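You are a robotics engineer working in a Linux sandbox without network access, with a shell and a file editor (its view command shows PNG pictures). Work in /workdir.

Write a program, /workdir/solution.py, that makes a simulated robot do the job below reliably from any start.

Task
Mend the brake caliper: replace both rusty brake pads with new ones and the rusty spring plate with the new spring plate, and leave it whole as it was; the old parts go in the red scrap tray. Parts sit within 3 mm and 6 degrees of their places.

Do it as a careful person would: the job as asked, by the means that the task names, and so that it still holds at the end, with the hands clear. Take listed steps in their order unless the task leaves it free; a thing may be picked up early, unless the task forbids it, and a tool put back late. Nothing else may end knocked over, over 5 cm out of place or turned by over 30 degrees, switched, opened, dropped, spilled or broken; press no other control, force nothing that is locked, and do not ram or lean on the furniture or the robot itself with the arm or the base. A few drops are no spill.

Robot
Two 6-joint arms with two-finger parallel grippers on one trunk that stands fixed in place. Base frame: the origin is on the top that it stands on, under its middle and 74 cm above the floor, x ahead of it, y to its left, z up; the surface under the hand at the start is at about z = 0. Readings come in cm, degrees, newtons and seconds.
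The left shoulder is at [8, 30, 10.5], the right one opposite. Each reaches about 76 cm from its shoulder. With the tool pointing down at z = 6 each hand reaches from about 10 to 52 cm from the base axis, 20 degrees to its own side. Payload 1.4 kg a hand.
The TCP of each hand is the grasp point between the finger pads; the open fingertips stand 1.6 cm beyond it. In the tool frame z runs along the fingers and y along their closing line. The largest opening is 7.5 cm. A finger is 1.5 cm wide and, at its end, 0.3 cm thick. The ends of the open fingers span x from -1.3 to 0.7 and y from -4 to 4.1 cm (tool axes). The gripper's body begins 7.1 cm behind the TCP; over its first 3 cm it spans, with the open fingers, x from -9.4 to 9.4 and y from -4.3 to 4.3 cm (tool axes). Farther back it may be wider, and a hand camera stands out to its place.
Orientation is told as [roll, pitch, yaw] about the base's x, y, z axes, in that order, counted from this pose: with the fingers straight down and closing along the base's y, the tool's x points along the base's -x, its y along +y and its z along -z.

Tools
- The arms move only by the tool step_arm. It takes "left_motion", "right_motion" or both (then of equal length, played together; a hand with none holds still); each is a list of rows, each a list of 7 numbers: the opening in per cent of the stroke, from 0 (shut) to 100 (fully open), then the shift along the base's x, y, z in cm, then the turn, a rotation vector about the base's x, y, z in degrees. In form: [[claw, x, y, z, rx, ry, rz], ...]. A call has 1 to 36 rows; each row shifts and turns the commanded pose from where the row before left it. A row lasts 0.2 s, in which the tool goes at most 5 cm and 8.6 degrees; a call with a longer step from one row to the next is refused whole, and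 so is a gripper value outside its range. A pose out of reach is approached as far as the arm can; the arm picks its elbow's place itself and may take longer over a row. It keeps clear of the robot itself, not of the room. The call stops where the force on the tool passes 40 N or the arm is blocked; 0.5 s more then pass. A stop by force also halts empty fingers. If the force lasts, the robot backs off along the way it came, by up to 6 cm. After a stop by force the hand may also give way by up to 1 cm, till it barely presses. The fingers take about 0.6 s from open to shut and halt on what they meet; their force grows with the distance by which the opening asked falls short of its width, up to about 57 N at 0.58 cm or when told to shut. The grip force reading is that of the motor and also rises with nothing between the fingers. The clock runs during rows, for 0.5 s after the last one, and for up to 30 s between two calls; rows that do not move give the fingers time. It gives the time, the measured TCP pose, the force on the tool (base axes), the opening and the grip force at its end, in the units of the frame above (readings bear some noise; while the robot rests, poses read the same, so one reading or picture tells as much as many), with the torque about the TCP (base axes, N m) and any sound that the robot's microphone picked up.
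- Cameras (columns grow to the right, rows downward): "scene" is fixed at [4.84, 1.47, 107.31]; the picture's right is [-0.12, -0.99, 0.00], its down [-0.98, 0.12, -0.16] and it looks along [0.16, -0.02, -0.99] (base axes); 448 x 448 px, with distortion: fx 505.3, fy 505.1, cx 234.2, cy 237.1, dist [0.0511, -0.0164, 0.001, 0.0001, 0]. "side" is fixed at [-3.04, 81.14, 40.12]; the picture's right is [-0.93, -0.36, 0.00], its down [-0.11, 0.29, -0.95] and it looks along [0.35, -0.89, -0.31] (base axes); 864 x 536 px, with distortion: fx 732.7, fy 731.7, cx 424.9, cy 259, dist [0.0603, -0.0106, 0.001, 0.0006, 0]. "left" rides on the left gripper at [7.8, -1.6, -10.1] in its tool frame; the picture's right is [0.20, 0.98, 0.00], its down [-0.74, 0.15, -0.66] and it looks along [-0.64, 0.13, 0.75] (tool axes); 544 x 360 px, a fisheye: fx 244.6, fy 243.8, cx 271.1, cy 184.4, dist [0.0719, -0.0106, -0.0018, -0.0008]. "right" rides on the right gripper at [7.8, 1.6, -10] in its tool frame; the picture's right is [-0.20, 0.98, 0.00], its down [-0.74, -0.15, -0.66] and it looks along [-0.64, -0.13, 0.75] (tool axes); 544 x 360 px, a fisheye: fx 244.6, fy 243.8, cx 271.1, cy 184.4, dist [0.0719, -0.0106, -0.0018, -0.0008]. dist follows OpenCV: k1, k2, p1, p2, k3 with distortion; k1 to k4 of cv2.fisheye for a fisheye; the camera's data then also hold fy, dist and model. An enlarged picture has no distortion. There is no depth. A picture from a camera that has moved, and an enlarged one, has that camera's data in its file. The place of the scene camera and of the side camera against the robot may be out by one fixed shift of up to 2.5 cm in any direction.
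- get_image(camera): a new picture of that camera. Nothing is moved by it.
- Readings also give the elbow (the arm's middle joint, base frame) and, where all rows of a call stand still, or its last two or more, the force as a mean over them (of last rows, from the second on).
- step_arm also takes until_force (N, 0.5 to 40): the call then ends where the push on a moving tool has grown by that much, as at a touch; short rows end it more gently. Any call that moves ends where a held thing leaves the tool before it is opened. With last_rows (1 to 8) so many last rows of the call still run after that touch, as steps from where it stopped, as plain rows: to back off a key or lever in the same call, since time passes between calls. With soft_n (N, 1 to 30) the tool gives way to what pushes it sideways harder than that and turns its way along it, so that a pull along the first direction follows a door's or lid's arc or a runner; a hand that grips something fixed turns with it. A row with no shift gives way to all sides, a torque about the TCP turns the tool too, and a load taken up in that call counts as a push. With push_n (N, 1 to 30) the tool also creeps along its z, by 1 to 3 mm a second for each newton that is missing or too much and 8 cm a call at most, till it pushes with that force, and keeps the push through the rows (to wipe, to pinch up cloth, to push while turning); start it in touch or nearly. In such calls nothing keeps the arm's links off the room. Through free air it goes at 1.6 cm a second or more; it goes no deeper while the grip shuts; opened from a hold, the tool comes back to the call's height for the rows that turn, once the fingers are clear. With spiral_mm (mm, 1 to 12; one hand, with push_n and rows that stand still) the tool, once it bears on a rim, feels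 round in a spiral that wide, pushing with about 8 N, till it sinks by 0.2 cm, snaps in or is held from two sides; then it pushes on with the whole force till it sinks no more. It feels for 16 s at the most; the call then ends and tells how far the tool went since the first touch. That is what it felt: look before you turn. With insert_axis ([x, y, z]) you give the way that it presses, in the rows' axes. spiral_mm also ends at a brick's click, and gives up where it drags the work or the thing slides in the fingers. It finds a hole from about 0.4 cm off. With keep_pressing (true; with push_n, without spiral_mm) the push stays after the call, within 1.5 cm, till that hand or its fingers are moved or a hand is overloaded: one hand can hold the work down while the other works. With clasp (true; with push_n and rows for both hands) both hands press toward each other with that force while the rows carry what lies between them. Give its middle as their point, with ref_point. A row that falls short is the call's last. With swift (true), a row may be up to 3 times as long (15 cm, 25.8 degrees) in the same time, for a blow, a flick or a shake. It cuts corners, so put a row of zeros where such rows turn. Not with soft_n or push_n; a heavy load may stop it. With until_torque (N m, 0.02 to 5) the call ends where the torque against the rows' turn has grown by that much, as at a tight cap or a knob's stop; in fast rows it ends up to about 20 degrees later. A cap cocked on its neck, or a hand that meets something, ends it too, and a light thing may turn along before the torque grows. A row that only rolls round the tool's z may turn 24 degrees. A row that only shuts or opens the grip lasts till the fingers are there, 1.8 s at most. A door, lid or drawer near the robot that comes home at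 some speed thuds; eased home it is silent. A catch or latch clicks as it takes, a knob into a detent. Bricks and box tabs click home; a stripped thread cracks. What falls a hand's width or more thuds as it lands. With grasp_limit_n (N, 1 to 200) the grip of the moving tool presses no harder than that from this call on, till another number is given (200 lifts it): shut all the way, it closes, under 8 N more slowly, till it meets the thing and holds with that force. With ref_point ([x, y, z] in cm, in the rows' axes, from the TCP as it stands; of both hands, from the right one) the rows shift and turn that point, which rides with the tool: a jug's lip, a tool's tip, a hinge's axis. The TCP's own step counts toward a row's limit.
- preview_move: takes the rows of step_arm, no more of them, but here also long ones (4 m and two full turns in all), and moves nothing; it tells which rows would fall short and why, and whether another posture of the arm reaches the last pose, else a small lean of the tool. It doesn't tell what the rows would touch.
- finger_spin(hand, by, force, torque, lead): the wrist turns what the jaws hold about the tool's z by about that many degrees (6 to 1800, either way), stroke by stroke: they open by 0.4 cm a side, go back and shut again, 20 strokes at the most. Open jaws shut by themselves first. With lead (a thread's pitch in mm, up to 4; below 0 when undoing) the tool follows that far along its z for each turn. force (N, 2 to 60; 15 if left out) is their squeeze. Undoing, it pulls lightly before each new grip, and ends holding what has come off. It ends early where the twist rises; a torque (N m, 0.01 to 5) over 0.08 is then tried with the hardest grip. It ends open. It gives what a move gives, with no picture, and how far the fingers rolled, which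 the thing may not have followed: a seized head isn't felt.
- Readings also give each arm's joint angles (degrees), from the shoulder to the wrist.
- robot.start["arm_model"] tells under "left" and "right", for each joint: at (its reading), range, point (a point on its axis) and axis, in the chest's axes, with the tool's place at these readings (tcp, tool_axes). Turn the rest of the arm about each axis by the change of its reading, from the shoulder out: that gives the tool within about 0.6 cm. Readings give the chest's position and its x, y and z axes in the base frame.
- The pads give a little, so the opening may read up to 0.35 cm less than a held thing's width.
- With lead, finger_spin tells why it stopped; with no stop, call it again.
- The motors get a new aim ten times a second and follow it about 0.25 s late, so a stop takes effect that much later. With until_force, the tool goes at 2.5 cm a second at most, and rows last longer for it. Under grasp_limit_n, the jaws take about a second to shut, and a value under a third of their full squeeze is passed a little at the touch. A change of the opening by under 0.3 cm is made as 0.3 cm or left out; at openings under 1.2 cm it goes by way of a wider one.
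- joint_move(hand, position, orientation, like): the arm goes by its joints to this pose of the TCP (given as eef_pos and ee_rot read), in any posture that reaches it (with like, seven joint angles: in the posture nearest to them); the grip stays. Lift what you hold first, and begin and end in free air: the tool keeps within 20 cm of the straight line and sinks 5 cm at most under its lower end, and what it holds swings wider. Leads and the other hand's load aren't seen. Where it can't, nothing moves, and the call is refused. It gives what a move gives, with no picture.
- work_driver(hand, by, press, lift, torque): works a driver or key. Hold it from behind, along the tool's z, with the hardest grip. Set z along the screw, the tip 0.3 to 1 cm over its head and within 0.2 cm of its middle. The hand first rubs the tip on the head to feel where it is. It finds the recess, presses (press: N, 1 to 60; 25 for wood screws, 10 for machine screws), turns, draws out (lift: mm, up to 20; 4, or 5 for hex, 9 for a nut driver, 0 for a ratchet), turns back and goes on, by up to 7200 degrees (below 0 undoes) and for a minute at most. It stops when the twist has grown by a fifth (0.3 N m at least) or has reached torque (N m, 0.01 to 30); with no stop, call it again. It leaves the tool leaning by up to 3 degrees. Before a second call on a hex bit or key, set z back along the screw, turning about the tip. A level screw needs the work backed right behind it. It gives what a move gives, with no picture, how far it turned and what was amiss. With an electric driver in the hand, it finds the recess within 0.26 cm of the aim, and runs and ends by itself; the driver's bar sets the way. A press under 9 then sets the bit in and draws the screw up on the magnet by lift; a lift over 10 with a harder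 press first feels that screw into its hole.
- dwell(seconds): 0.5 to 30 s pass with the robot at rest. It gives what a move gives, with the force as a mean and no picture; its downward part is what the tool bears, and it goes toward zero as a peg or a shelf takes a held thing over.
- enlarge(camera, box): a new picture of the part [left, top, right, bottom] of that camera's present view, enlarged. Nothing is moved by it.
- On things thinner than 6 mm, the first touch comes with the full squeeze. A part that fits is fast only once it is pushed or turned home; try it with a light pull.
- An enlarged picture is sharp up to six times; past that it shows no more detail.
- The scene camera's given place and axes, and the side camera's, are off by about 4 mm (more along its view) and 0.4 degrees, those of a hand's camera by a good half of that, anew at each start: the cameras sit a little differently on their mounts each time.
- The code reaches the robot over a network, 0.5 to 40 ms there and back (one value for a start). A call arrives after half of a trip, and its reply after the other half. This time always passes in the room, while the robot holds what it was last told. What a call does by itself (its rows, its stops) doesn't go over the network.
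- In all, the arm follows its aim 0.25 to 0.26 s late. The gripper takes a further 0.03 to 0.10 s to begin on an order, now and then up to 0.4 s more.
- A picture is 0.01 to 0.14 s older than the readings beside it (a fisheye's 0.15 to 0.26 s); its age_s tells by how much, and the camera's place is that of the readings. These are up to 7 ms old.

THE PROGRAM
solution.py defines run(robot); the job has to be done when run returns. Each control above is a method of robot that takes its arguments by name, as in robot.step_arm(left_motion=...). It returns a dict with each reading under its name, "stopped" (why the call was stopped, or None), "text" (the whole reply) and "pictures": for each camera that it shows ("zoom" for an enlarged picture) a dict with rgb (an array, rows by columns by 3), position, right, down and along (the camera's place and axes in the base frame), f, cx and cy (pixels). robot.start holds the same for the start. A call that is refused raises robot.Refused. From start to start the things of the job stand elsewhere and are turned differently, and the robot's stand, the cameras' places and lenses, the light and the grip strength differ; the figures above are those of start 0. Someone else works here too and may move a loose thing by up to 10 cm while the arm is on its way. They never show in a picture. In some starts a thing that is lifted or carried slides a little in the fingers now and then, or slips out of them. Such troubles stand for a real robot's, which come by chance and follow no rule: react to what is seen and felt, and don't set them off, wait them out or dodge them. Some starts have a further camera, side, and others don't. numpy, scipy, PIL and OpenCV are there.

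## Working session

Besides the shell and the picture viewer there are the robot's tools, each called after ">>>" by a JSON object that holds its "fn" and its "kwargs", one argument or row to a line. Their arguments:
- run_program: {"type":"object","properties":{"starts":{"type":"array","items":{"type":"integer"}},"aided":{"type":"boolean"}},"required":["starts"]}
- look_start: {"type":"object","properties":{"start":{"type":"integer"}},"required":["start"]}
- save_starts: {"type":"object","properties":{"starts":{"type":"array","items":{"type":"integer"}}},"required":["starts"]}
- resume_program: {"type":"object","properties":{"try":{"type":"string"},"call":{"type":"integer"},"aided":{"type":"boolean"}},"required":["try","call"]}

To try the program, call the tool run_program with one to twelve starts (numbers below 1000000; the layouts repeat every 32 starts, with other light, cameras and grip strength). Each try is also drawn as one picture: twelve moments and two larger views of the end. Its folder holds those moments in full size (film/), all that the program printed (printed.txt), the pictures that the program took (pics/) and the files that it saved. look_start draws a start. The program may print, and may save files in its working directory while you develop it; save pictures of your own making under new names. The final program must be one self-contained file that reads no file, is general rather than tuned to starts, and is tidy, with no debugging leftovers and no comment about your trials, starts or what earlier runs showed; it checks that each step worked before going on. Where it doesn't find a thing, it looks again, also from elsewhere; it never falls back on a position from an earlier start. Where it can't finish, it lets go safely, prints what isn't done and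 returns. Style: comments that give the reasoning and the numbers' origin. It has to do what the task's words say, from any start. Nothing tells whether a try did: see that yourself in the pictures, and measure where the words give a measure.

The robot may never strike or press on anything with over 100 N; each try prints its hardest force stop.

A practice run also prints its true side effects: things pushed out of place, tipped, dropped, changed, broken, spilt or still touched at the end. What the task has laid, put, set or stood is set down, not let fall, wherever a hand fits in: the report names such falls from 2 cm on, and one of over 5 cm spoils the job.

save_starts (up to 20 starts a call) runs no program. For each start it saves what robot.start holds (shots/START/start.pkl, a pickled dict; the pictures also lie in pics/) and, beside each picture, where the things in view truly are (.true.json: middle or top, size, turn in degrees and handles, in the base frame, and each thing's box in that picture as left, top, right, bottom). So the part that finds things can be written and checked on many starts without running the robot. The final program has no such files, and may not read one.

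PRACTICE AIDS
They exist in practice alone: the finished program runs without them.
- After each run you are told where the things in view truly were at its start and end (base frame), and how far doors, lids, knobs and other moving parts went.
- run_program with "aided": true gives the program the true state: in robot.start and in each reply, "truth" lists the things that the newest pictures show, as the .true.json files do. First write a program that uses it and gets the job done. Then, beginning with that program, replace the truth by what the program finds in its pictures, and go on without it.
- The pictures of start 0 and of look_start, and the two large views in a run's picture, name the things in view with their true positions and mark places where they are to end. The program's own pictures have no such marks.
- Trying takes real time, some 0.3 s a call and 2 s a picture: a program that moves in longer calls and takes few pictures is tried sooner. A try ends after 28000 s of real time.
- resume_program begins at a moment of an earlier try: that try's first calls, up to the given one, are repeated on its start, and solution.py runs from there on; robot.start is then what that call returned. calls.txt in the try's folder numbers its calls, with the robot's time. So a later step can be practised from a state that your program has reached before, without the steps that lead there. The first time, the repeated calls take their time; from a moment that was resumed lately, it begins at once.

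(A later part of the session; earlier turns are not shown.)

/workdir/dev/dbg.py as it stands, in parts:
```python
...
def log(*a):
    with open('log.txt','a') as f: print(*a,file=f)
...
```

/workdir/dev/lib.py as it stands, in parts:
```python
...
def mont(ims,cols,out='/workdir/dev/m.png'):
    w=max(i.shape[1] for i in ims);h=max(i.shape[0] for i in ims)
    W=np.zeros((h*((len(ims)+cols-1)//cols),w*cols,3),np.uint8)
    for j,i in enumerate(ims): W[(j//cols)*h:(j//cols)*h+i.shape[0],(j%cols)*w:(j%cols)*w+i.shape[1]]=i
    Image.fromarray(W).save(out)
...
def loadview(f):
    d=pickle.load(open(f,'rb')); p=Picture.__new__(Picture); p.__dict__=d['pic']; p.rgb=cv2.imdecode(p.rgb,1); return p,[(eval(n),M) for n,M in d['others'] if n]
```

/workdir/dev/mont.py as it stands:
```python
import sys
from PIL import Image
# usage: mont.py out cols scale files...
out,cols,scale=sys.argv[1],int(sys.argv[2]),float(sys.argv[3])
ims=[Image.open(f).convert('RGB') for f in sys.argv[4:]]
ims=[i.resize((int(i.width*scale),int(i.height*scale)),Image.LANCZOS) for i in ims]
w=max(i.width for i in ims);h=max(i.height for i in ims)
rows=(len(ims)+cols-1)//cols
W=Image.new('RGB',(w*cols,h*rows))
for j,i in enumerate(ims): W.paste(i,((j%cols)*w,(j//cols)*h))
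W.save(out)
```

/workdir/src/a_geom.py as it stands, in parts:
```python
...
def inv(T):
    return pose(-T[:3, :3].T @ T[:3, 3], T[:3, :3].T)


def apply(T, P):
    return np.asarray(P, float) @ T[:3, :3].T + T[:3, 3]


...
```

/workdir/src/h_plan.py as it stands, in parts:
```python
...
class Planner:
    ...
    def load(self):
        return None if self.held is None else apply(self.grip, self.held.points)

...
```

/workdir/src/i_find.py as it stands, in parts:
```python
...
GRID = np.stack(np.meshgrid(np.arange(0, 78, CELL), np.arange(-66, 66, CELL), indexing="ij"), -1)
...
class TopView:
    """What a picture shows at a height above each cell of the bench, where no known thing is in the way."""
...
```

```bash
cd /workdir && for s in 96 111 115 100 104 97 98 102 106 113 118 124; do echo "== $s"; grep -B3 -A1 'pop' runs/025_start$s/log.txt | cut -c1-170; done
```

```text
== 96
    drive     bear   H [ 6.79 -3.81  8.48] e [ 0.43  0.02 -0.  ] [-0.2 -1.1  0.3] f [-18.  -6.  -4.] w 1.15 F 14.0 #73
    drive     bear   H [ 7.22 -3.81  8.51] e [0.42 0.01 0.04] [-0.3 -1.3  0.2] f [-20.  -7.  -6.] w 1.15 F 14.0 #74
    drive     bear   H [ 7.86 -3.87  8.51] e [ 0.62 -0.06 -0.  ] [-0.3 -1.4 -0.1] f [-15.  -3.  -3.] w 1.15 F 14.1 #75
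   >> heard: pop
    drive     bear   H [12.71 -2.97  8.93] e [4.71 0.86 0.64] [  1.5 -11.6  -0.9] f [-7. -4. -2.] w 1.15 F 13.6 #76
--
    drive     bear   H [6.7  3.69 8.52] e [ 0.45 -0.01  0.02] [-0.1 -0.8 -0.1] f [-25.  -7. -10.] w 1.15 F 18.3 #112
    drive     bear   H [7.28 3.7  8.52] e [0.57 0.01 0.  ] [-0.1 -0.9 -0.2] f [-25.  -7.  -8.] w 1.15 F 18.3 #113
    drive     bear   H [7.64 3.62 8.56] e [ 0.35 -0.07  0.04] [-0.1 -1.  -0.2] f [-28.  -6.  -9.] w 1.15 F 18.0 #114
   >> heard: pop
    drive     bear   H [14.25  4.89  9.78] e [6.37 1.17 1.5 ] [  2.8 -15.1  -3. ] f [-7. -5. -3.] w 1.15 F 18.2 #115
== 111
    drive     bear   H [ 5.62 -3.87  8.42] e [ 0.88 -0.02  0.01] [-0.2 -2.2  0.2] f [-24.  -6.  -8.] w 1.15 F 19.3 #71
    drive     bear   H [ 6.48 -3.86  8.43] e [0.83 0.01 0.01] [ 0.  -2.4  0.1] f [-24.  -6.  -8.] w 1.15 F 18.2 #72
    drive     bear   H [ 7.43 -3.86  8.45] e [ 0.92 -0.    0.01] [-0.1 -2.3  0. ] f [-24.  -6.  -8.] w 1.15 F 17.1 #73
   >> heard: pop
    drive     bear   H [12.63 -3.01  9.06] e [5.03 0.81 0.82] [  1.5 -12.2  -0.9] f [-5. -3. -3.] w 1.18 F 15.9 #74
--
    drive     bear   H [6.64 3.7  8.51] e [ 0.5  -0.03  0.  ] [-0.1 -1.5 -0.2] f [-23.  -6.  -8.] w 1.15 F 16.1 #109
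    drive     bear   H [7.29 3.7  8.54] e [0.63 0.   0.02] [-0.1 -1.5 -0.2] f [-24.  -6.  -9.] w 1.15 F 16.0 #110
    drive     bear   H [7.85 3.68 8.55] e [ 0.55 -0.01 -0.  ] [-0.1 -1.5 -0. ] f [-24.  -5.  -8.] w 1.15 F 15.5 #111
   >> heard: pop
    drive     bear   H [13.38  4.75  9.48] e [5.35 0.99 1.16] [  2.3 -12.7  -2.3] f [-7. -5. -2.] w 1.15 F 15.2 #112
== 115
    drive     bear   H [ 6.23 -3.88  8.46] e [ 0.54 -0.01  0.01] [-0.1 -1.1  0.1] f [-20.  -7.  -5.] w 1.15 F 15.7 #73
    drive     bear   H [ 6.75 -3.88  8.49] e [0.52 0.01 0.03] [-0.2 -1.2  0. ] f [-22.  -8.  -9.] w 1.15 F 15.5 #74
    drive     bear   H [ 7.28 -3.89  8.47] e [ 0.51 -0.02 -0.02] [ 0.  -1.4 -0.2] f [-21.  -5.  -6.] w 1.15 F 15.3 #75
   >> heard: pop
    drive     bear   H [11.56 -3.52  8.84] e [4.15 0.37 0.55] [  0.5 -10.1  -0.3] f [-6. -5. -3.] w 1.19 F 15.1 #76
--
    drive     bear   H [6.72 3.62 8.48] e [0.53 0.01 0.03] [ 0.1 -1.5 -0.2] f [-20.  -6.  -6.] w 1.15 F 14.3 #112
    drive     bear   H [7.37 3.65 8.48] e [ 0.63  0.02 -0.01] [ 0.1 -1.5 -0.1] f [-21.  -6.  -6.] w 1.15 F 14.0 #113
    drive     bear   H [7.87 3.65 8.48] e [ 0.49  0.   -0.01] [ 0.1 -1.5 -0.1] f [-21.  -6.  -4.] w 1.15 F 13.5 #114
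   >> heard: pop
    drive     bear   H [12.66  4.56  9.22] e [4.64 0.85 0.92] [  1.9 -11.2  -1.7] f [-7. -5. -3.] w 1.15 F 13.4 #115
== 100
    drive     bear   H [ 6.44 -3.99  8.46] e [ 0.51 -0.02 -0.  ] [ 0.  -0.8 -0.1] f [-18.  -5.  -2.] w 1.17 F 15.2 #73
    drive     bear   H [ 7.17 -3.92  8.49] e [0.72 0.08 0.04] [ 0.  -1.2  0.2] f [-16.  -6.  -5.] w 1.17 F 15.0 #74
    drive     bear   H [ 7.7  -3.88  8.49] e [ 0.52  0.04 -0.01] [-0.2 -1.2  0.4] f [-17.  -7.  -5.] w 1.17 F 14.3 #75
   >> heard: pop
    drive     bear   H [11.51 -3.65  8.66] e [3.69 0.22 0.35] [-0.5 -9.6 -0. ] f [-7. -6. -3.] w 1.17 F 14.1 #76
--
    drive     bear   H [6.6  3.71 8.48] e [ 0.53  0.   -0.01] [ 0.1 -1.  -0.1] f [-17.  -7.  -6.] w 1.15 F 14.6 #108
    drive     bear   H [7.12 3.7  8.5 ] e [ 0.51 -0.01  0.02] [ 0.2 -1.1 -0.1] f [-16.  -5.  -2.] w 1.15 F 14.3 #109
    drive     bear   H [7.63 3.69 8.5 ] e [ 0.49 -0.02 -0.  ] [ 0.2 -1.2 -0.2] f [-18.  -6.  -5.] w 1.15 F 14.2 #110
   >> heard: pop
    drive     bear   H [11.1   3.95  8.64] e [3.36 0.26 0.3 ] [ 0.2 -8.7 -0.3] f [-6. -7. -3.] w 1.17 F 14.0 #111
== 104
    drive     bear   H [ 6.33 -3.85  8.56] e [ 0.49 -0.01  0.02] [ 0.2 -1.1  0.1] f [-20.  -6.  -6.] w 1.15 F 16.0 #71
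    drive     bear   H [ 6.85 -3.91  8.6 ] e [ 0.5  -0.06  0.04] [ 0.2 -1.2 -0.1] f [-21.  -5.  -4.] w 1.15 F 15.9 #72
    drive     bear   H [ 7.56 -3.89  8.61] e [0.69 0.02 0.01] [ 0.2 -1.3  0. ] f [-21.  -5.  -7.] w 1.15 F 15.7 #73
   >> heard: pop
    drive     bear   H [12.22 -3.19  8.96] e [4.49 0.66 0.56] [  1.1 -11.2  -0.5] f [-6. -5. -2.] w 1.14 F 15.1 #74
--
    drive     bear   H [6.39 3.7  8.57] e [ 0.51 -0.   -0.02] [-0.  -0.7 -0.3] f [-20.  -7.  -6.] w 1.14 F 14.4 #107
    drive     bear   H [7.   3.72 8.6 ] e [0.6  0.02 0.03] [ 0.  -0.9 -0.3] f [-20.  -8.  -6.] w 1.14 F 14.3 #108
    drive     bear   H [7.47 3.67 8.57] e [ 0.46 -0.05 -0.03] [ 0.1 -1.  -0.6] f [-18.  -5.  -5.] w 1.14 F 13.9 #109
   >> heard: pop
    drive     bear   H [11.14  4.04  8.84] e [3.53 0.33 0.44] [ 0.8 -8.4 -1.5] f [-7. -8. -3.] w 1.15 F 13.8 #110
== 97
    drive     bear   H [ 4.9  -3.67  8.51] e [0.66 0.01 0.02] [-0.3 -1.3  0.1] f [-9.  6. -1.] w 1.16 F 19.8 #87
    drive     bear   H [ 5.93 -3.66  8.48] e [ 1.01  0.01 -0.02] [-0.  -2.1  0.3] f [-23.  -8. -10.] w 1.16 F 19.2 #88
    drive     bear   H [ 7.02 -3.66  8.49] e [1.06 0.01 0.  ] [-0.2 -2.2  0.4] f [-23.  -7.  -8.] w 1.16 F 17.7 #89
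   >> heard: pop
    drive     bear   H [12.36 -2.83  9.18] e [5.17 0.78 0.92] [  1.4 -12.5  -1.2] f [-6. -4. -3.] w 1.17 F 16.1 #90
--
    drive     bear   H [5.67 3.82 8.48] e [0.62 0.09 0.02] [ 0.2 -1.5  0.2] f [-24.  -7.  -8.] w 1.16 F 18.7 #121
    drive     bear   H [6.44 3.83 8.46] e [ 0.75  0.   -0.02] [ 0.2 -1.7  0.1] f [-23.  -8.  -7.] w 1.16 F 18.2 #122
    drive     bear   H [7.32 3.83 8.46] e [ 0.85 -0.    0.  ] [ 0.1 -2.  -0. ] f [-24.  -7.  -7.] w 1.14 F 17.4 #123
   >> heard: pop
    drive     bear   H [13.38  5.01  9.43] e [5.85 1.1  1.19] [  2.9 -13.9  -2.1] f [-7. -6. -2.] w 1.14 F 16.4 #124
== 98
    drive     bear   H [ 6.29 -4.03  8.41] e [ 0.47 -0.03 -0.03] [-0.1 -1.2 -0.1] f [-24.  -4.  -8.] w 1.16 F 16.9 #82
    drive     bear   H [ 6.81 -4.    8.42] e [0.51 0.03 0.01] [-0.1 -1.4 -0.2] f [-25.  -4.  -7.] w 1.16 F 16.8 #83
    drive     bear   H [ 7.5  -3.95  8.43] e [0.67 0.05 0.01] [-0.1 -1.5 -0.1] f [-23.  -5.  -6.] w 1.16 F 16.6 #84
   >> heard: pop
    drive     bear   H [13.65 -2.81  9.58] e [5.97 1.08 1.4 ] [  2.3 -14.1  -2. ] f [-7. -3. -3.] w 1.16 F 16.1 #85
--
    drive     bear   H [6.98 3.58 8.5 ] e [0.41 0.   0.01] [-0.3 -1.2 -0.4] f [-22.  -5.  -6.] w 1.16 F 13.5 #119
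    drive     bear   H [7.57 3.57 8.5 ] e [ 0.58 -0.01 -0.01] [-0.2 -1.2 -0.3] f [-21.  -4.  -6.] w 1.16 F 13.5 #120
    drive     bear   H [8.58 3.59 8.58] e [0.98 0.02 0.1 ] [-0.2 -2.1 -0.4] f [-18.  -5.  -6.] w 1.16 F 13.1 #121
   >> heard: pop
    remove_pi glide  H [14.55  3.81  8.64] e [ 0.04 -0.02  0.15] [ 0.  -0.6  0.2] f [-10.  -4.  -3.] w 1.16  #122
== 102
    drive     bear   H [ 5.88 -3.83  8.42] e [ 0.72  0.04 -0.02] [ 0.3 -1.4 -0.2] f [-21.  -4.  -7.] w 1.17 F 15.4 #73
    drive     bear   H [ 6.62 -3.8   8.39] e [ 0.71  0.03 -0.02] [ 0.3 -1.8 -0.1] f [-20.  -5.  -6.] w 1.17 F 14.7 #74
    drive     bear   H [ 7.51 -3.82  8.4 ] e [ 0.87 -0.02  0.  ] [ 0.3 -1.9 -0. ] f [-20.  -5.  -5.] w 1.17 F 14.0 #75
   >> heard: pop
    drive     bear   H [11.84 -3.36  8.85] e [4.18 0.44 0.62] [ 0.7 -9.9  0. ] f [1. 1. 3.] w 1.17 F 12.9 #76
--
    drive     bear   H [6.38 3.71 8.49] e [ 0.54 -0.01 -0.03] [ 0.2 -1.1 -0.2] f [-23.  -6.  -7.] w 1.15 F 17.4 #112
    drive     bear   H [7.15 3.71 8.52] e [0.75 0.   0.04] [ 0.3 -1.4 -0.2] f [-23.  -6.  -8.] w 1.15 F 17.2 #113
    drive     bear   H [7.84 3.71 8.5 ] e [ 0.67 -0.   -0.01] [ 0.1 -1.7 -0.2] f [-23.  -6.  -7.] w 1.15 F 16.4 #114
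   >> heard: pop
    drive     bear   H [13.82  4.89  9.51] e [5.76 1.08 1.26] [  2.6 -13.8  -2.6] f [-9. -5. -3.] w 1.15 F 15.8 #115
== 106
    drive     bear   H [ 5.69 -3.86  8.43] e [ 0.51  0.04 -0.01] [ 0.3 -0.9 -0. ] f [-24.  -6.  -7.] w 1.17 F 18.8 #73
    drive     bear   H [ 6.3  -3.85  8.4 ] e [ 0.6   0.01 -0.02] [ 0.3 -1.4  0.1] f [-22.  -6.  -6.] w 1.17 F 18.6 #74
    drive     bear   H [ 7.02 -3.87  8.42] e [ 0.7  -0.03  0.02] [ 0.4 -1.8 -0.2] f [-23.  -5.  -6.] w 1.17 F 18.2 #75
   >> heard: pop
    drive     bear   H [11.85 -3.46  8.88] e [4.67 0.39 0.64] [  0.8 -11.5  -0.7] f [-5. -5. -3.] w 1.21 F 17.5 #76
--
    drive     bear   H [5.59 3.72 8.51] e [ 0.67  0.01 -0.  ] [-0.1 -1.4 -0.2] f [-19.  -5.  -6.] w 1.17 F 18.4 #109
    drive     bear   H [6.57 3.72 8.51] e [0.96 0.01 0.  ] [-0.1 -2.  -0.1] f [-22.  -7.  -8.] w 1.14 F 17.8 #110
    drive     bear   H [7.51 3.73 8.5 ] e [ 0.91  0.   -0.01] [ 0.  -2.4 -0.1] f [-22.  -8.  -6.] w 1.14 F 16.5 #111
   >> heard: pop
    drive     bear   H [13.03  4.78  9.44] e [5.34 0.99 1.13] [  2.4 -12.7  -2.1] f [-8. -5. -3.] w 1.17 F 15.3 #112
== 113
    drive     bear   H [ 6.51 -3.92  8.51] e [ 0.53 -0.04  0.02] [-0.1 -1.1  0.1] f [-18.  -6.  -2.] w 1.15 F 13.7 #75
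    drive     bear   H [ 6.99 -3.92  8.5 ] e [ 0.47 -0.01 -0.01] [-0.1 -1.2  0. ] f [-16.  -6.  -1.] w 1.15 F 13.5 #76
    drive     bear   H [ 7.63 -3.9   8.49] e [ 0.62  0.03 -0.01] [-0.1 -1.3  0.4] f [-18.  -6.  -2.] w 1.15 F 13.4 #77
   >> heard: pop
    drive     bear   H [11.06 -3.74  8.65] e [3.34 0.15 0.29] [ 0.  -8.3 -0.2] f [-9. -8. -2.] w 1.15 F 13.0 #78
== 118
    drive     bear   H [ 4.92 -4.06  8.46] e [ 0.71  0.02 -0.01] [ 0.4 -1.4 -0.1] f [-16.  -1.  -8.] w 1.16 F 18.0 #71
    drive     bear   H [ 5.75 -3.95  8.45] e [ 0.8   0.11 -0.01] [ 0.3 -1.7  0.2] f [-22.  -7. -10.] w 1.16 F 17.3 #72
    drive     bear   H [ 6.9  -3.91  8.42] e [ 1.12  0.03 -0.01] [ 0.  -2.5  0.2] f [-21.  -7.  -8.] w 1.16 F 16.4 #73
   >> heard: pop
    drive     bear   H [11.09 -3.62  8.74] e [4.06 0.28 0.48] [ 0.5 -9.8 -0.4] f [-9. -6. -3.] w 1.19 F 14.6 #74
--
    drive     bear   H [6.46 3.58 8.48] e [ 0.42  0.   -0.01] [ 0.2 -1.2 -0. ] f [-25.  -6.  -7.] w 1.16 F 17.7 #107
    drive     bear   H [6.92 3.56 8.5 ] e [ 0.45 -0.03  0.01] [ 0.2 -1.2 -0.1] f [-27.  -6.  -7.] w 1.16 F 17.7 #108
    drive     bear   H [7.48 3.59 8.53] e [0.54 0.03 0.02] [ 0.3 -1.2 -0. ] f [-25.  -6.  -7.] w 1.16 F 17.7 #109
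   >> heard: pop
    drive     bear   H [13.29  4.66  9.44] e [5.63 0.98 1.17] [  2.4 -13.4  -2.6] f [-5. -4. -2.] w 1.16 F 17.4 #110
== 124
    drive     bear   H [ 6.   -3.88  8.46] e [ 0.7   0.01 -0.  ] [-0.1 -1.7  0. ] f [-22.  -6.  -7.] w 1.16 F 17.1 #72
    drive     bear   H [ 6.95 -3.93  8.48] e [ 0.93 -0.04  0.02] [-0.  -2.1  0. ] f [-22.  -6.  -6.] w 1.16 F 16.4 #73
    drive     bear   H [ 7.84 -3.95  8.49] e [ 0.86 -0.02  0.01] [-0.1 -2.3 -0. ] f [-22.  -6.  -6.] w 1.16 F 15.2 #74
   >> heard: pop
   >> stopped in row 2 (left hand): the held thing left the tool; the commanded pose is now the measured one
--
    drive     bear   H [5.13 3.61 8.43] e [ 0.7   0.04 -0.01] [ 0.3 -1.1 -0.2] f [-27.  -7.  -9.] w 1.16 F 23.6 #101
    drive     bear   H [5.88 3.64 8.43] e [0.73 0.03 0.01] [ 0.4 -1.8 -0.1] f [-25.  -5.  -7.] w 1.16 F 23.0 #102
    drive     bear   H [7.09 3.74 8.44] e [1.18 0.1  0.02] [ 0.4 -2.7  0. ] f [-26.  -8.  -8.] w 1.16 F 22.2 #103
   >> heard: pop
    drive     bear   H [14.4   5.11  9.87] e [7.06 1.26 1.69] [  3.1 -17.2  -3.5] f [-7. -5. -3.] w 1.16 F 20.3 #104
```

```bash
cd /workdir && ls runs/025_start124 | grep -v '^f[0-9]' | head -20; ls runs/025_start124/film; cat runs/025_start124/printed.txt; sed -n 70,78p runs/025_start124/calls.txt | cut -c1-400; grep -n 'TROUBLE\|=====' runs/025_start124/log.txt | cut -c1-150
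```

```text
calls.txt
film
film.png
log.txt
pics
printed.txt
solution.py
00_0s.png
01_23s.png
02_50s.png
03_74s.png
04_97s.png
05_123s.png
06_147s.png
07_184s.png
08_236s.png
09_291s.png
10_362s.png
11_430s.png
TROUBLE the move was stopped: stopped in row 2 (left hand): the held thing left the tool; the commanded pose is now the measured one @bear,play,play,send #75
TROUBLE there is no room to reach the pin @fit_pin,take_up,fetch,first #313
TROUBLE there is no room to reach the pin @fit_pin,take_up,fetch,first #323
TROUBLE there is no room to reach the pin @fit_pin,take_up,fetch,first #332
TROUBLE there is no room to reach the pin @fit_pin,take_up,fetch,first #341
TROUBLE there is no room to reach the pin @fit_pin,take_up,fetch,first #350
Gave up: there is no room to reach the pin. Not done: put back a pin, put back a pin.
70 134.7 s step_arm
71 135.7 s step_arm
72 136.6 s step_arm
73 137.5 s step_arm
74 138.5 s step_arm
75 140.1 s step_arm
76 141.2 s step_arm
77 142.6 s step_arm
78 144.3 s step_arm
1:===== seek caliper #4 9s
6:===== calibrate #8 63s
32:===== seek tray pad holder new spring plate #42 181s
47:===== remove_pin pin #54 261s
68:TROUBLE the move was stopped: stopped in row 2 (left hand): the held thing left the tool; the commanded pose is now the measured one @bear,play,pla
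70:===== withdraw #75 287s
73:===== relocate pin #78 290s
82:===== remove_pin pin #83 300s
83:===== remove_pin pin #83 300s
106:===== set_down  #107 331s
116:===== scrap rusty spring plate #118 351s
138:===== scrap rusty pad #144 385s
166:===== scrap rusty pad #175 423s
192:===== fit_pad new pad #205 461s
193:===== pick new pad   #205 461s
226:===== fit_pad new pad #242 508s
227:===== pick new pad   #242 508s
261:===== fit_spring new spring plate #280 548s
262:===== pick new spring plate   #280 548s
291:===== fit_pin pin #313 590s
292:TROUBLE there is no room to reach the pin @fit_pin,take_up,fetch,first #313
293:===== withdraw #313 590s
301:===== relocate pin #320 594s
305:===== fit_pin pin #323 597s
306:TROUBLE there is no room to reach the pin @fit_pin,take_up,fetch,first #323
307:===== withdraw #323 597s
314:===== relocate pin #329 600s
318:===== fit_pin pin #332 603s
319:TROUBLE there is no room to reach the pin @fit_pin,take_up,fetch,first #332
320:===== withdraw #332 603s
327:===== relocate pin #338 606s
331:===== fit_pin pin #341 609s
332:TROUBLE there is no room to reach the pin @fit_pin,take_up,fetch,first #341
333:===== withdraw #341 609s
340:===== relocate pin #347 612s
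344:===== fit_pin pin #350 614s
345:TROUBLE there is no room to reach the pin @fit_pin,take_up,fetch,first #350
346:===== stand_back #350 614s
```

```bash
cd /workdir && for d in runs/02[2-5]_*; do echo "== $d: $(grep -c TROUBLE $d/log.txt)"; grep -h 'TROUBLE' $d/log.txt | cut -c1-140 | head -8; done; cat dev/mock.py; cat dev/lib.py
```

```text
== runs/022_start5: 0
== runs/022_start9: 0
== runs/023_start37: 1
TROUBLE the tray is not where it was @run,persist,g,scrap #162
== runs/023_start41: 5
TROUBLE there is no room to reach the new spring plate @fit_spring,take_up,fetch,first #288
TROUBLE there is no room to reach the new spring plate @fit_spring,take_up,fetch,first #302
TROUBLE there is no room to reach the new spring plate @fit_spring,take_up,fetch,first #309
TROUBLE there is no room to reach the new spring plate @fit_spring,take_up,fetch,first #316
TROUBLE there is no room to reach the new spring plate @fit_spring,take_up,fetch,first #323
== runs/024_start64: 1
TROUBLE not found: new spring plate @run,run,g,seek #115
== runs/024_start67: 0
== runs/024_start73: 0
== runs/024_start80: 0
== runs/025_start100: 0
== runs/025_start102: 0
== runs/025_start104: 0
== runs/025_start106: 0
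== runs/025_start111: 0
== runs/025_start113: 6
TROUBLE there is no room to lay the pin down @g,remove_pin,lay_down,first #81
TROUBLE there is no room to lay the pin down @g,remove_pin,lay_down,first #92
TROUBLE there is no room to lay the pin down @g,remove_pin,lay_down,first #103
TROUBLE there is no room to lay the pin down @g,remove_pin,lay_down,first #107
TROUBLE there is no room to lay the pin down @g,remove_pin,lay_down,first #111
TROUBLE there is no room to lay the pin down @g,stand_back,lay_down,first #113
== runs/025_start115: 1
TROUBLE the new pad could not be turned right @g,fit_pad,take_up,fetch #350
== runs/025_start118: 2
TROUBLE no free way was found @g,pick,go,route #242
TROUBLE a pose is out of reach @g,withdraw,rise,angles #246
== runs/025_start124: 6
TROUBLE the move was stopped: stopped in row 2 (left hand): the held thing left the tool; the commanded pose is now the measured one @bear,p
TROUBLE there is no room to reach the pin @fit_pin,take_up,fetch,first #313
TROUBLE there is no room to reach the pin @fit_pin,take_up,fetch,first #323
TROUBLE there is no room to reach the pin @fit_pin,take_up,fetch,first #332
TROUBLE there is no room to reach the pin @fit_pin,take_up,fetch,first #341
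TROUBLE there is no room to reach the pin @fit_pin,take_up,fetch,first #350
== runs/025_start96: 0
== runs/025_start97: 0
== runs/025_start98: 0
exec(open('/workdir/dev/lib.py').read())
import traceback
from scipy.spatial.transform import Rotation
class Mock:
    class Refused(Exception): pass
    def __init__(s,k):
        s.start=pickle.load(open(f'/workdir/shots/{k}/start.pkl','rb')); s.T={h:read_pose(s.start,h) for h in('left','right')}; s.w=7.5; s.path=[]; s.rows=0; s.calls=0; s.thick=None; s.ch={h:Chain(s.start,h) for h in s.T}; s.q={h:s.ch[h].home for h in s.T}
    def reply(s):
        r=dict(stopped=None,text='')
        for h,T in s.T.items(): r.update({h+'_eef_pos':T[:3,3],h+'_ee_rot':Rotation.from_matrix(T[:3,:3]@DOWN).as_euler('xyz',degrees=True),h+'_finger_gap':s.w,h+'_ft_force':[0,0,0],h+'_joint angles':np.insert(s.q[h],2,0)})
        return r
    def step_arm(s,**k):
        s.calls+=1
        for h in s.T:
            for r in k.get(h+'_motion',[]): s.T[h]=nudge(s.T[h],np.array(r[1:])); s.w=max(r[0]*.075,s.thick or 0); s.path.append((h,s.T[h],M['step'])); s.rows+=1; s.q[h]=s.ch[h].solve(s.T[h],s.q[h])[0]
        return s.reply()
LAG=LAG*0; YIELD=YIELD*0; FLEX=FLEX*0
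M=dict(step='begin')
def _drive(self,R,point,way,length,force): self.glide(pose(way*max(length-.5,0))@self.T); return 4,10
Arm.drive=_drive; Arm.bend=lambda s,q,e:np.zeros(6); Arm.bear=lambda *a:None
for n in('sight_caliper','sight','sight_held','sight_lodged'): setattr(Job,n,lambda *a:True)
_co=Job.close_on
def co(s,t,g,w): s.arm.robot.thick=g.thickness-.1; _co(s,t,g,w)
Job.close_on=co
def box(x):
    a,b,c=x['size']
    if x['name']=='leaflet': return Shape(placed(plate(GREY,(-21,21),[(-9.7,0),(9.7,0),(9.7,26.5)]),np.eye(4))),flat(*x['centre'][:2],x['yaw'])
    return Shape(block(GREY,(-a/2,a/2),(-b/2,b/2),(0,c))),flat(*x['centre'][:2],x['yaw'])
def seek(s,*things,least=1):
    tr=list(M['tr'].values()); C=true_pose(tr,'rusty spring plate')
    for t in things: t.put({'caliper':C,'tray':C@move(31.5,3.5)}[t.name] if t.name in('caliper','tray') else M.get(t.name,true_pose(tr,t.name)))
    P=np.c_[GRID.reshape(-1,2),np.full(GRID.size//2,.2)]; d=np.full(len(P),9.)
    for sh,T in list(M['ob'].values())+[(t.shape,t.T) for t in s.things if t.T is not None]+s.plan.fixed: d=np.minimum(d,sh.distance(apply(inv(T),P)))
    s.bare=(d>1).reshape(GRID.shape[:2])
    if least>1:
        for l in LOOKOUTS[:least]: s.plan.go(s.lookout(*l))
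Job.seek=seek
def calibrate(s):
    M['job']=s
    for view in [(18, 0, 22, 0), (15, -50, 25, 15), (13, -95, 28, 0), (13, -40, 45, -15), (13, 40, 45, 15),(13, 95, 28, 0), (13, 50, 25, -20), (11, 0, 15, 0), (12, 0, 25, 30), (12, 0, 25, -30)]:
        T=s.plan.vantage(apply(s.caliper.T,(0,0,5)),*view)
        if T is not None: s.plan.go(T)
    s.park()
Job.calibrate=calibrate
def persist(s,step,part):
    M['step']=n=step.__name__; t1=time.time()
    try: step(part)
    except Trouble as e:
        M['out'].append(f'{n}:{e} @'+','.join(f'{x.name}:{x.lineno}' for x in traceback.extract_tb(e.__traceback__)[1:4])); s.plan.held=None; part.put(None); s.arm.travel([s.plan.raised(s.arm.q,20)],5)
    if time.time()-t1>12: M['out'].append(f'{n} slow {time.time()-t1:.0f}')
Job.persist=persist
_sd=Job.set_down
def sd(s,place):
    if s.plan.held.shape is not PIN: M['out'].append('regrasp '+s.plan.held.name)
    else: M['out'].append('pin%s'%np.round(place[:2,3]).astype(int).tolist())
    _sd(s,place)
Job.set_down=sd
def mock(k):
    r=Mock(k); tr=M['tr']=all_truth(k); t0=time.time(); out=M['out']=[]; M['step']='begin'
    ob=M['ob']={n:box(tr[n]) for n in ['leaflet','caliper cleaner aerosol','pad paste tub','caliper brush'] if n in tr}
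    import io
    with contextlib.redirect_stdout(io.StringIO()) as o: run(r)
    if 'mended' not in o.getvalue(): out.append(o.getvalue()[:60])
    q={}; ch={h:Chain(r.start,h) for h in r.T}
    for h,T,n in r.path:
        q[h]=ch[h].solve(T,q.get(h))[0]; Tt,jt,ax=ch[h].walk(q[h]); P=np.vstack([apply(T,np.vstack([PALM_POINTS,*FINGER_POINTS])),jt[3:5]]); rad=np.r_[np.zeros(len(P)-2),4.5,4.5]
        for on,o in ob.items():
            d=distance(P,rad,[o],3)
            if d<3: out.append(f'{n} near {on[:11]} {d:.1f}')
    seen={}
    for o in out: key=o.rsplit(' ',1)[0] if 'near' in o else o; seen[key]=min(seen.get(key,o),o,key=lambda v:float(v.rsplit(' ',1)[1]) if 'near' in v else 0)
    print(k,'%.0fs'%(time.time()-t0),r.calls,r.rows,list(seen.values()),flush=True)
if __name__=='__main__':
    for k in map(int,sys.argv[1:]): mock(k)
import glob,pickle,sys,time,json,os
from PIL import Image
for _f in sorted(glob.glob('/workdir/src/*.py')): exec(compile(open(_f).read(),_f,'exec'))
np.set_printoptions(precision=2,suppress=True,linewidth=170)
def draw(pic,shape,T,others=(),scale=1,img=None,count=2500,col=(0,255,0)):
    e=Edges(pic,shape,T,others,count)
    im=cv2.resize(pic.rgb,None,fx=scale,fy=scale,interpolation=cv2.INTER_CUBIC) if img is None else img
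    for u in (e.uv+.5)*scale-.5: im[int(round(u[1])),int(round(u[0]))]=col
    return im
def mont(ims,cols,out='/workdir/dev/m.png'):
    w=max(i.shape[1] for i in ims);h=max(i.shape[0] for i in ims)
    W=np.zeros((h*((len(ims)+cols-1)//cols),w*cols,3),np.uint8)
    for j,i in enumerate(ims): W[(j//cols)*h:(j//cols)*h+i.shape[0],(j%cols)*w:(j%cols)*w+i.shape[1]]=i
    Image.fromarray(W).save(out)
def true_pose(truth,name,k=0):
    t=[x for x in truth if x['name']==name][k]
    return flat(t['centre'][0],t['centre'][1],t['yaw'])
def all_truth(k):
    tr={}
    for f in sorted(glob.glob(f'/workdir/shots/{k}/pics/*.true.json')):
        for x in json.load(open(f))['things']: tr[x['name']]=x
    return tr
DBG=dict(calls=0); log=lambda *a:None
def loadfit(f):
    d=pickle.load(open(f,'rb')); p=Picture.__new__(Picture); p.__dict__=d['pic']
    if p.rgb.ndim<3: p.rgb=cv2.imdecode(p.rgb,1)
    d['pic']=p; d['shape']=eval(d['shape']); d['others']=[(eval(n),M) for n,M in d['others'] if n]; return d
def loadview(f):
    d=pickle.load(open(f,'rb')); p=Picture.__new__(Picture); p.__dict__=d['pic']; p.rgb=cv2.imdecode(p.rgb,1); return p,[(eval(n),M) for n,M in d['others'] if n]
```

```bash
cd /workdir && python3 dev/mont.py dev/m.png 3 0.8 runs/025_start124/f024_PIN.jpg runs/025_start124/f029_PIN.jpg runs/025_start124/f030_CALIPER.jpg runs/025_start124/film/06_147s.png runs/025_start124/film/07_184s.png runs/025_start124/film/11_430s.png
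```

```text
(no output)
```

View /workdir/dev/m.png

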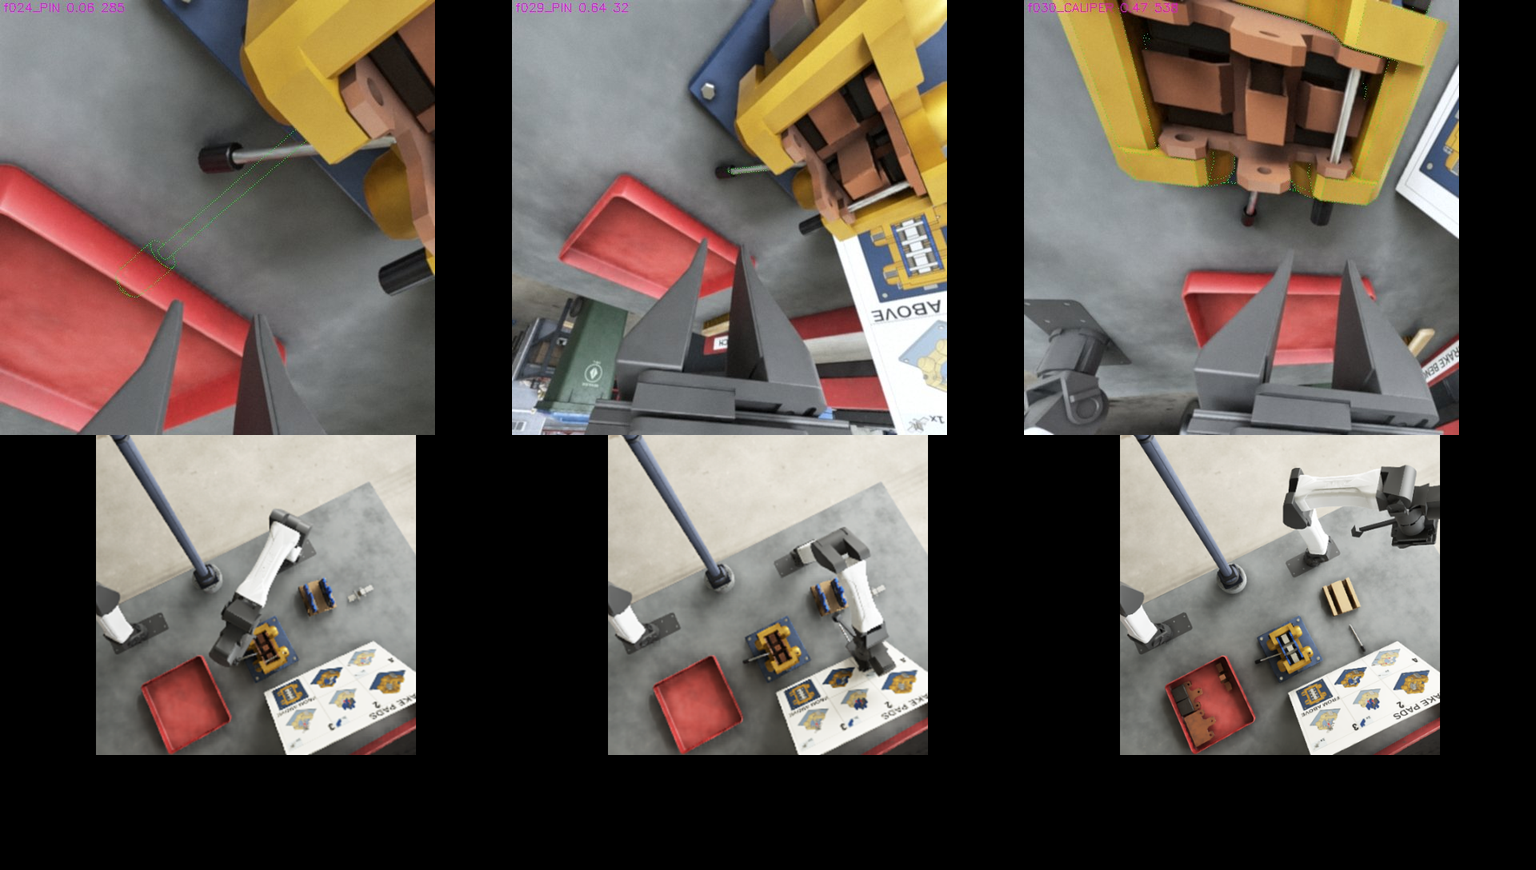

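```bash
cd /workdir && for d in runs/02[3-5]_*; do python3 - $d <<'E'
import sys,re
L=open(sys.argv[1]+'/log.txt').read().split('\n')
for i,l in enumerate(L):
    if 'heard: pop' in l:
        j=[x for x in L[i+1:i+3] if 'bear' in x or 'glide' in x]
        s=[]
        for x in L[i+1:i+14]:
            if '=====' in x: break
            if 'sight_held' in x: s.append(x)
        print(sys.argv[1][5:],re.search(r'e (\[.*?\] \[.*?\])',j[0]).group(1),'|',s[-1].split('sight_held')[1] if s else None,len(s))
E
done
```

```text
023_start37 [3.98 0.3  0.47] [ 0.4 -9.6 -0.5] |  0.46 346 [ 0.15 -0.01  0.02  0.    1.46  0.03] 1
023_start37 [2.53 0.15 0.28] [ 0.5 -5.5 -1.1] |  0.55 334 [ 0.26  0.02 -0.08  0.    2.78 -0.22] 1
023_start41 [2.38 0.17 0.16] [ 0.5 -5.6 -0.3] |  0.18 326 [ 0.29 -0.01  0.22  0.   -1.42 -0.05] 7
023_start41 [5.59 0.96 1.05] [  2.  -13.3  -2.8] |  0.18 337 [ 0.36 -0.02  0.67  0.    8.64  0.07] 7
024_start67 [6.93 1.68 1.02] [  3.  -17.7  -2.8] |  0.55 344 [-0.22 -0.   -0.25  0.   -1.98 -0.03] 3
024_start67 [3.55 0.35 0.48] [ 0.6 -8.7 -1.6] |  0.69 342 [-0.03 -0.    0.12 -0.    6.99  0.06] 1
024_start73 [4.97 0.95 0.58] [  1.3 -12.4  -0.9] |  0.58 352 [ 0.13  0.01 -0.42 -0.   -1.97 -0.05] 2
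024_start73 [3.98 0.42 0.41] [ 0.8 -9.7 -1.6] |  0.55 356 [ 0.    0.02 -0.1  -0.01  0.3  -0.12] 2
024_start80 [3.48 0.23 0.38] [-0.5 -8.6  0.2] |  0.63 343 [-0.18 -0.03  0.29  0.    4.86  0.06] 1
024_start80 [5.55 1.29 1.13] [  2.6 -13.5  -2.7] |  0.70 344 [-0.12 -0.03  0.18  0.01  5.67  0.11] 1
025_start100 [3.69 0.22 0.35] [-0.5 -9.6 -0. ] |  0.46 342 [ 0.3  -0.03  0.22  0.01 11.79  0.27] 2
025_start100 [3.36 0.26 0.3 ] [ 0.2 -8.7 -0.3] |  0.60 344 [-0.04  0.04 -0.35 -0.   -8.07 -0.28] 2
025_start102 [4.18 0.44 0.62] [ 0.7 -9.9  0. ] |  0.55 335 [ 0.21  0.02 -0.02 -0.01  4.15 -0.11] 1
025_start102 [5.76 1.08 1.26] [  2.6 -13.8  -2.6] |  0.56 337 [ 0.16  0.04 -0.02 -0.01  2.06 -0.18] 1
025_start104 [4.49 0.66 0.56] [  1.1 -11.2  -0.5] |  0.59 339 [-0.21 -0.01  0.15  0.    9.6   0.12] 1
025_start104 [3.53 0.33 0.44] [ 0.8 -8.4 -1.5] |  0.50 348 [ 0.11 -0.03  0.63  0.   12.28  0.17] 2
025_start106 [4.67 0.39 0.64] [  0.8 -11.5  -0.7] |  0.60 341 [ 0.1   0.   -0.42 -0.   -9.24  0.03] 3
025_start106 [5.34 0.99 1.13] [  2.4 -12.7  -2.1] |  0.56 333 [ 0.13  0.03 -0.11 -0.01  2.35 -0.2 ] 1
025_start111 [5.03 0.81 0.82] [  1.5 -12.2  -0.9] |  0.69 339 [ 0.09  0.02  0.18 -0.01 12.12 -0.21] 3
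025_start111 [5.35 0.99 1.16] [  2.3 -12.7  -2.3] |  0.65 337 [ 0.05  0.04 -0.06 -0.01  1.75 -0.21] 1
025_start113 [3.34 0.15 0.29] [ 0.  -8.3 -0.2] |  0.57 339 [-0.12  0.02 -0.03 -0.   -0.78 -0.09] 2
025_start115 [4.15 0.37 0.55] [  0.5 -10.1  -0.3] |  0.60 338 [ 0.2   0.04  0.02 -0.01  5.76 -0.18] 1
025_start115 [4.64 0.85 0.92] [  1.9 -11.2  -1.7] |  0.53 336 [-0.1   0.02  0.02 -0.01 -2.43  0.11] 2
025_start118 [4.06 0.28 0.48] [ 0.5 -9.8 -0.4] |  0.55 333 [ 0.15 -0.   -0.03  0.    3.22 -0.01] 1
025_start118 [5.63 0.98 1.17] [  2.4 -13.4  -2.6] |  0.54 329 [ 0.08 -0.   -0.2  -0.   -2.75  0.04] 2
025_start96 [4.71 0.86 0.64] [  1.5 -11.6  -0.9] |  0.55 342 [ 0.05  0.03 -0.31  0.   -1.69 -0.16] 2
025_start96 [6.37 1.17 1.5 ] [  2.8 -15.1  -3. ] |  0.57 351 [-0.04 -0.03 -0.35  0.01 -9.99  0.09] 3
025_start97 [5.17 0.78 0.92] [  1.4 -12.5  -1.2] |  0.58 337 [ 0.2   0.02 -0.36 -0.   -2.11 -0.19] 2
025_start97 [5.85 1.1  1.19] [  2.9 -13.9  -2.1] |  0.54 339 [-0.01 -0.02 -0.31  0.   -8.61  0.13] 3
025_start98 [5.97 1.08 1.4 ] [  2.3 -14.1  -2. ] |  0.62 349 [ -0.05  -0.03  -0.32   0.   -10.69   0.2 ] 3
025_start98 [ 0.04 -0.02  0.15] [ 0.  -0.6  0.2] |  0.66 342 [-0.01  0.    0.02 -0.   -0.77 -0.02] 1Traceback (most recent call last):
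  File "<stdin>", line 10, in <module>
AttributeError: 'NoneType' object has no attribute 'group'
```

```bash
cd /workdir && cat > dev/t6.py <<'E'
exec(open('/workdir/dev/lib.py').read())
import re
for d in sorted(glob.glob('runs/02[3-9]_*')):
    L=open(d+'/log.txt').read().split('\n')
    for i,l in enumerate(L):
        if 'heard: pop' in l:
            j=[x for x in L[i+1:i+3] if 'bear' in x]
            s=[]
            for x in L[i+1:i+14]:
                if '=====' in x: break
                if 'sight_held' in x: s.append(x)
            if not s or not j: continue
            f=pickle.load(open(d+'/'+s[-1].split()[0]+'.pkl','rb')); G=inv(f['tool'])@f['T']
            a=G[:3,0]; 
            # fingertip middle in the pin's frame
            tip=apply(inv(G),(0.1,0,1.6))
            print(d[5:],re.search(r'e (\[.*?\])',j[0]).group(1),'tip in pin',tip,'lean %.0f'%np.degrees(np.arcsin(-a[2])),s[-1].split()[2])
E
python3 dev/t6.py
```

```text
023_start37 [3.98 0.3  0.47] tip in pin [ 1.3   0.01 -1.  ] lean -12 0.46
023_start37 [2.53 0.15 0.28] tip in pin [ 1.19 -0.02 -0.71] lean -13 0.55
023_start41 [2.38 0.17 0.16] tip in pin [ 0.97  0.01 -1.09] lean 15 0.18
023_start41 [5.59 0.96 1.05] tip in pin [ 1.18  0.02 -1.36] lean 5 0.18
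024_start67 [6.93 1.68 1.02] tip in pin [ 1.73  0.   -0.84] lean -24 0.55
024_start67 [3.55 0.35 0.48] tip in pin [ 1.56 -0.   -0.83] lean -17 0.69
024_start73 [4.97 0.95 0.58] tip in pin [ 1.39 -0.01 -0.75] lean -16 0.58
024_start73 [3.98 0.42 0.41] tip in pin [ 1.66 -0.02 -0.75] lean -18 0.55
024_start80 [3.48 0.23 0.38] tip in pin [ 1.65  0.03 -1.02] lean -15 0.63
024_start80 [5.55 1.29 1.13] tip in pin [ 1.58  0.03 -1.02] lean -16 0.70
025_start100 [3.69 0.22 0.35] tip in pin [ 1.36  0.02 -0.96] lean -14 0.46
025_start100 [3.36 0.26 0.3 ] tip in pin [ 1.63 -0.03 -0.78] lean -18 0.60
025_start102 [4.18 0.44 0.62] tip in pin [ 1.4  -0.01 -0.77] lean -14 0.55
025_start102 [5.76 1.08 1.26] tip in pin [ 1.44 -0.03 -0.76] lean -12 0.56
025_start104 [4.49 0.66 0.56] tip in pin [ 1.85  0.01 -0.67] lean -19 0.59
025_start104 [3.53 0.33 0.44] tip in pin [ 1.62  0.02 -1.03] lean -14 0.50
025_start106 [4.67 0.39 0.64] tip in pin [ 1.32 -0.   -0.7 ] lean -17 0.60
025_start106 [5.34 0.99 1.13] tip in pin [ 1.27 -0.02 -0.75] lean -12 0.56
025_start111 [5.03 0.81 0.82] tip in pin [ 1.53 -0.02 -0.79] lean -14 0.69
025_start111 [5.35 0.99 1.16] tip in pin [ 1.45 -0.04 -0.83] lean -12 0.65
025_start113 [3.34 0.15 0.29] tip in pin [ 1.52 -0.01 -1.07] lean -17 0.57
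025_start115 [4.15 0.37 0.55] tip in pin [ 1.32 -0.04 -0.86] lean -16 0.60
025_start115 [4.64 0.85 0.92] tip in pin [ 1.5  -0.02 -1.02] lean -16 0.53
025_start118 [4.06 0.28 0.48] tip in pin [ 1.43  0.   -0.85] lean -13 0.55
025_start118 [5.63 0.98 1.17] tip in pin [ 1.45 -0.   -0.85] lean -15 0.54
025_start124 [7.06 1.26 1.69] tip in pin [ 1.59  0.01 -1.09] lean -14 0.45
025_start96 [4.71 0.86 0.64] tip in pin [ 1.56 -0.02 -0.75] lean -16 0.55
025_start96 [6.37 1.17 1.5 ] tip in pin [ 1.6   0.02 -0.76] lean -16 0.57
025_start97 [5.17 0.78 0.92] tip in pin [ 1.43 -0.02 -0.65] lean -16 0.58
025_start97 [5.85 1.1  1.19] tip in pin [ 1.52  0.02 -0.75] lean -17 0.54
025_start98 [5.97 1.08 1.4 ] tip in pin [ 1.53  0.02 -0.94] lean -15 0.62
```

```bash
cd /workdir && sed -n 1,75p runs/025_start113/log.txt | grep -v '^    [a-z]' | cut -c1-170; python3 - <<'E'
exec(open('/workdir/dev/lib.py').read())
ims=[]
for f in sorted(glob.glob('runs/025_start113/f*_view.pkl')):
    p,k=loadview(f); tv=TopView(p,0,k)
    im=np.zeros(GRID.shape[:2]+(3,),np.uint8); im[tv.seen]=(90,0,0); im[tv.bare]=(255,255,255)
    ims.append(cv2.resize(p.rgb,(528,int(528*p.h/p.w)))[:400]); ims.append(cv2.resize(im[::-1,::-1].copy(),None,fx=2,fy=2,interpolation=0)); print(f)
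mont(ims,4)
E
```

```text
===== seek caliper #4 8s
  f001_view
  f002_CALIPER SWEEP scene [ 38.5 -22.5] 0.58 911 [ 38.02 -22.85   1.67] yaw -45 tilt 0 27.9s
     bareness 0.74
  -> [('caliper', [38.0, -22.9, 1.7], -45)] [[0.0, 0.0, 0.0], [0.0, 0.0, 0.0]]
===== calibrate #8 45s
  f003_CALIPER SWEEP hand [ 38.02 -22.85] 0.54 724 [ 38.94 -21.79  -0.12] yaw -44 tilt 0 26.7s
  f004_CALIPER sight_caliper 0.53 791 [-0.    0.    0.02  0.05 -0.03  0.03]
  f005_CALIPER sight_caliper 0.56 733 [ 0.26 -0.35 -0.09 -0.06 -0.63  0.01]
  f006_CALIPER sight_caliper 0.55 766 [-0.02 -0.32 -0.24 -0.23  0.33  0.05]
  f007_CALIPER sight_caliper 0.47 729 [ 0.01 -0.06  0.04 -0.5   0.23 -0.34]
  f008_CALIPER sight_caliper 0.56 719 [-0.15 -0.03 -0.04 -0.09  0.17 -0.04]
  f009_CALIPER sight_caliper 0.57 827 [ 0.    0.03  0.02  0.15  0.09 -0.22]
  f010_CALIPER sight_caliper 0.51 759 [-0.01 -0.02  0.03  0.19  0.1  -0.2 ]
  f011_CALIPER sight_caliper 0.55 732 [ 0.02 -0.01 -0.    0.07 -0.03  0.03]
  f012_CALIPER sight_caliper 0.48 747 [ 0.01  0.02  0.02  0.08 -0.16  0.16]
  f013_CALIPER sight_caliper 0.49 679 [ 0.   -0.01 -0.    0.02  0.04 -0.1 ]
  f014_CALIPER SWEEP scene [ 37.94 -22.27] 0.57 919 [ 38.02 -22.83   1.74] yaw -45 tilt 0 11.4s
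  f015_CALIPER SWEEP side [ 37.94 -22.27] 0.54 593 [ 37.74 -22.05   1.12] yaw 135 tilt 0 16.6s
  -> [('caliper', [37.9, -22.3, 0.0], -45)] [[-0.1, 0.6, -1.7], [0.2, -0.2, -1.1]]
===== seek tray pad holder new spring plate #42 158s
  f016_view
  f017_TRAY SWEEP scene [ 63.5 -41.5] 0.58 638 [ 62.7  -42.14  -0.01] yaw 135 tilt 1 39.9s
     bareness 0.76
  f018_NEW_SPRING SWEEP scene [15.5  4.5] 0.76 361 [14.27  4.98 -0.06] yaw -68 tilt 0 19.7s
     bareness 0.82
  f019_view
  f020_HOLDER SWEEP side [26.5 54.5] 0.15 620 [13.6  77.69 -0.13] yaw -87 tilt 0 11.7s
  f021_HOLDER SWEEP side [50. -4.] 0.14 573 [56.29 -8.7  -0.04] yaw -86 tilt 0 7.6s
  f022_HOLDER SWEEP side [42. 64.] 0.11 661 [42.98 56.28 -0.06] yaw -51 tilt 0 8.1s
  f023_view
  f024_HOLDER SWEEP hand [ 18.  -14.5] 0.60 444 [ 16.01 -13.7   -0.2 ] yaw 103 tilt 0 2.7s
  f025_view
  f026_HOLDER SWEEP hand [ 17.5 -15. ] 0.53 358 [ 15.84 -13.7    0.04] yaw -76 tilt 0 2.0s
     bareness 0.82
  -> [('tray', [62.7, -42.1, -0.0], 135), ('pad holder', [15.8, -13.7, 0.0], -76), ('new spring plate', [14.3, 5.0, -0.1], -68)] [[-0.1, 0.6, -1.7], [0.2, -0.2, -1.1]]
===== remove_pin pin #58 286s
  f027_CALIPER sight_caliper 0.60 514 [ 0.03 -0.07 -0.08 -0.32 -0.29  0.03]
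   >> heard: pop
  f028_PIN sight_held 0.55 341 [-0.04  0.01  0.16 -0.    7.04 -0.07]
  f029_PIN sight_held 0.57 339 [-0.12  0.02 -0.03 -0.   -0.78 -0.09]
TROUBLE there is no room to lay the pin down @g,remove_pin,lay_down,first #81
===== withdraw #81 315s
runs/025_start113/f001_view.pkl
runs/025_start113/f016_view.pkl
runs/025_start113/f019_view.pkl
runs/025_start113/f023_view.pkl
runs/025_start113/f025_view.pkl
```

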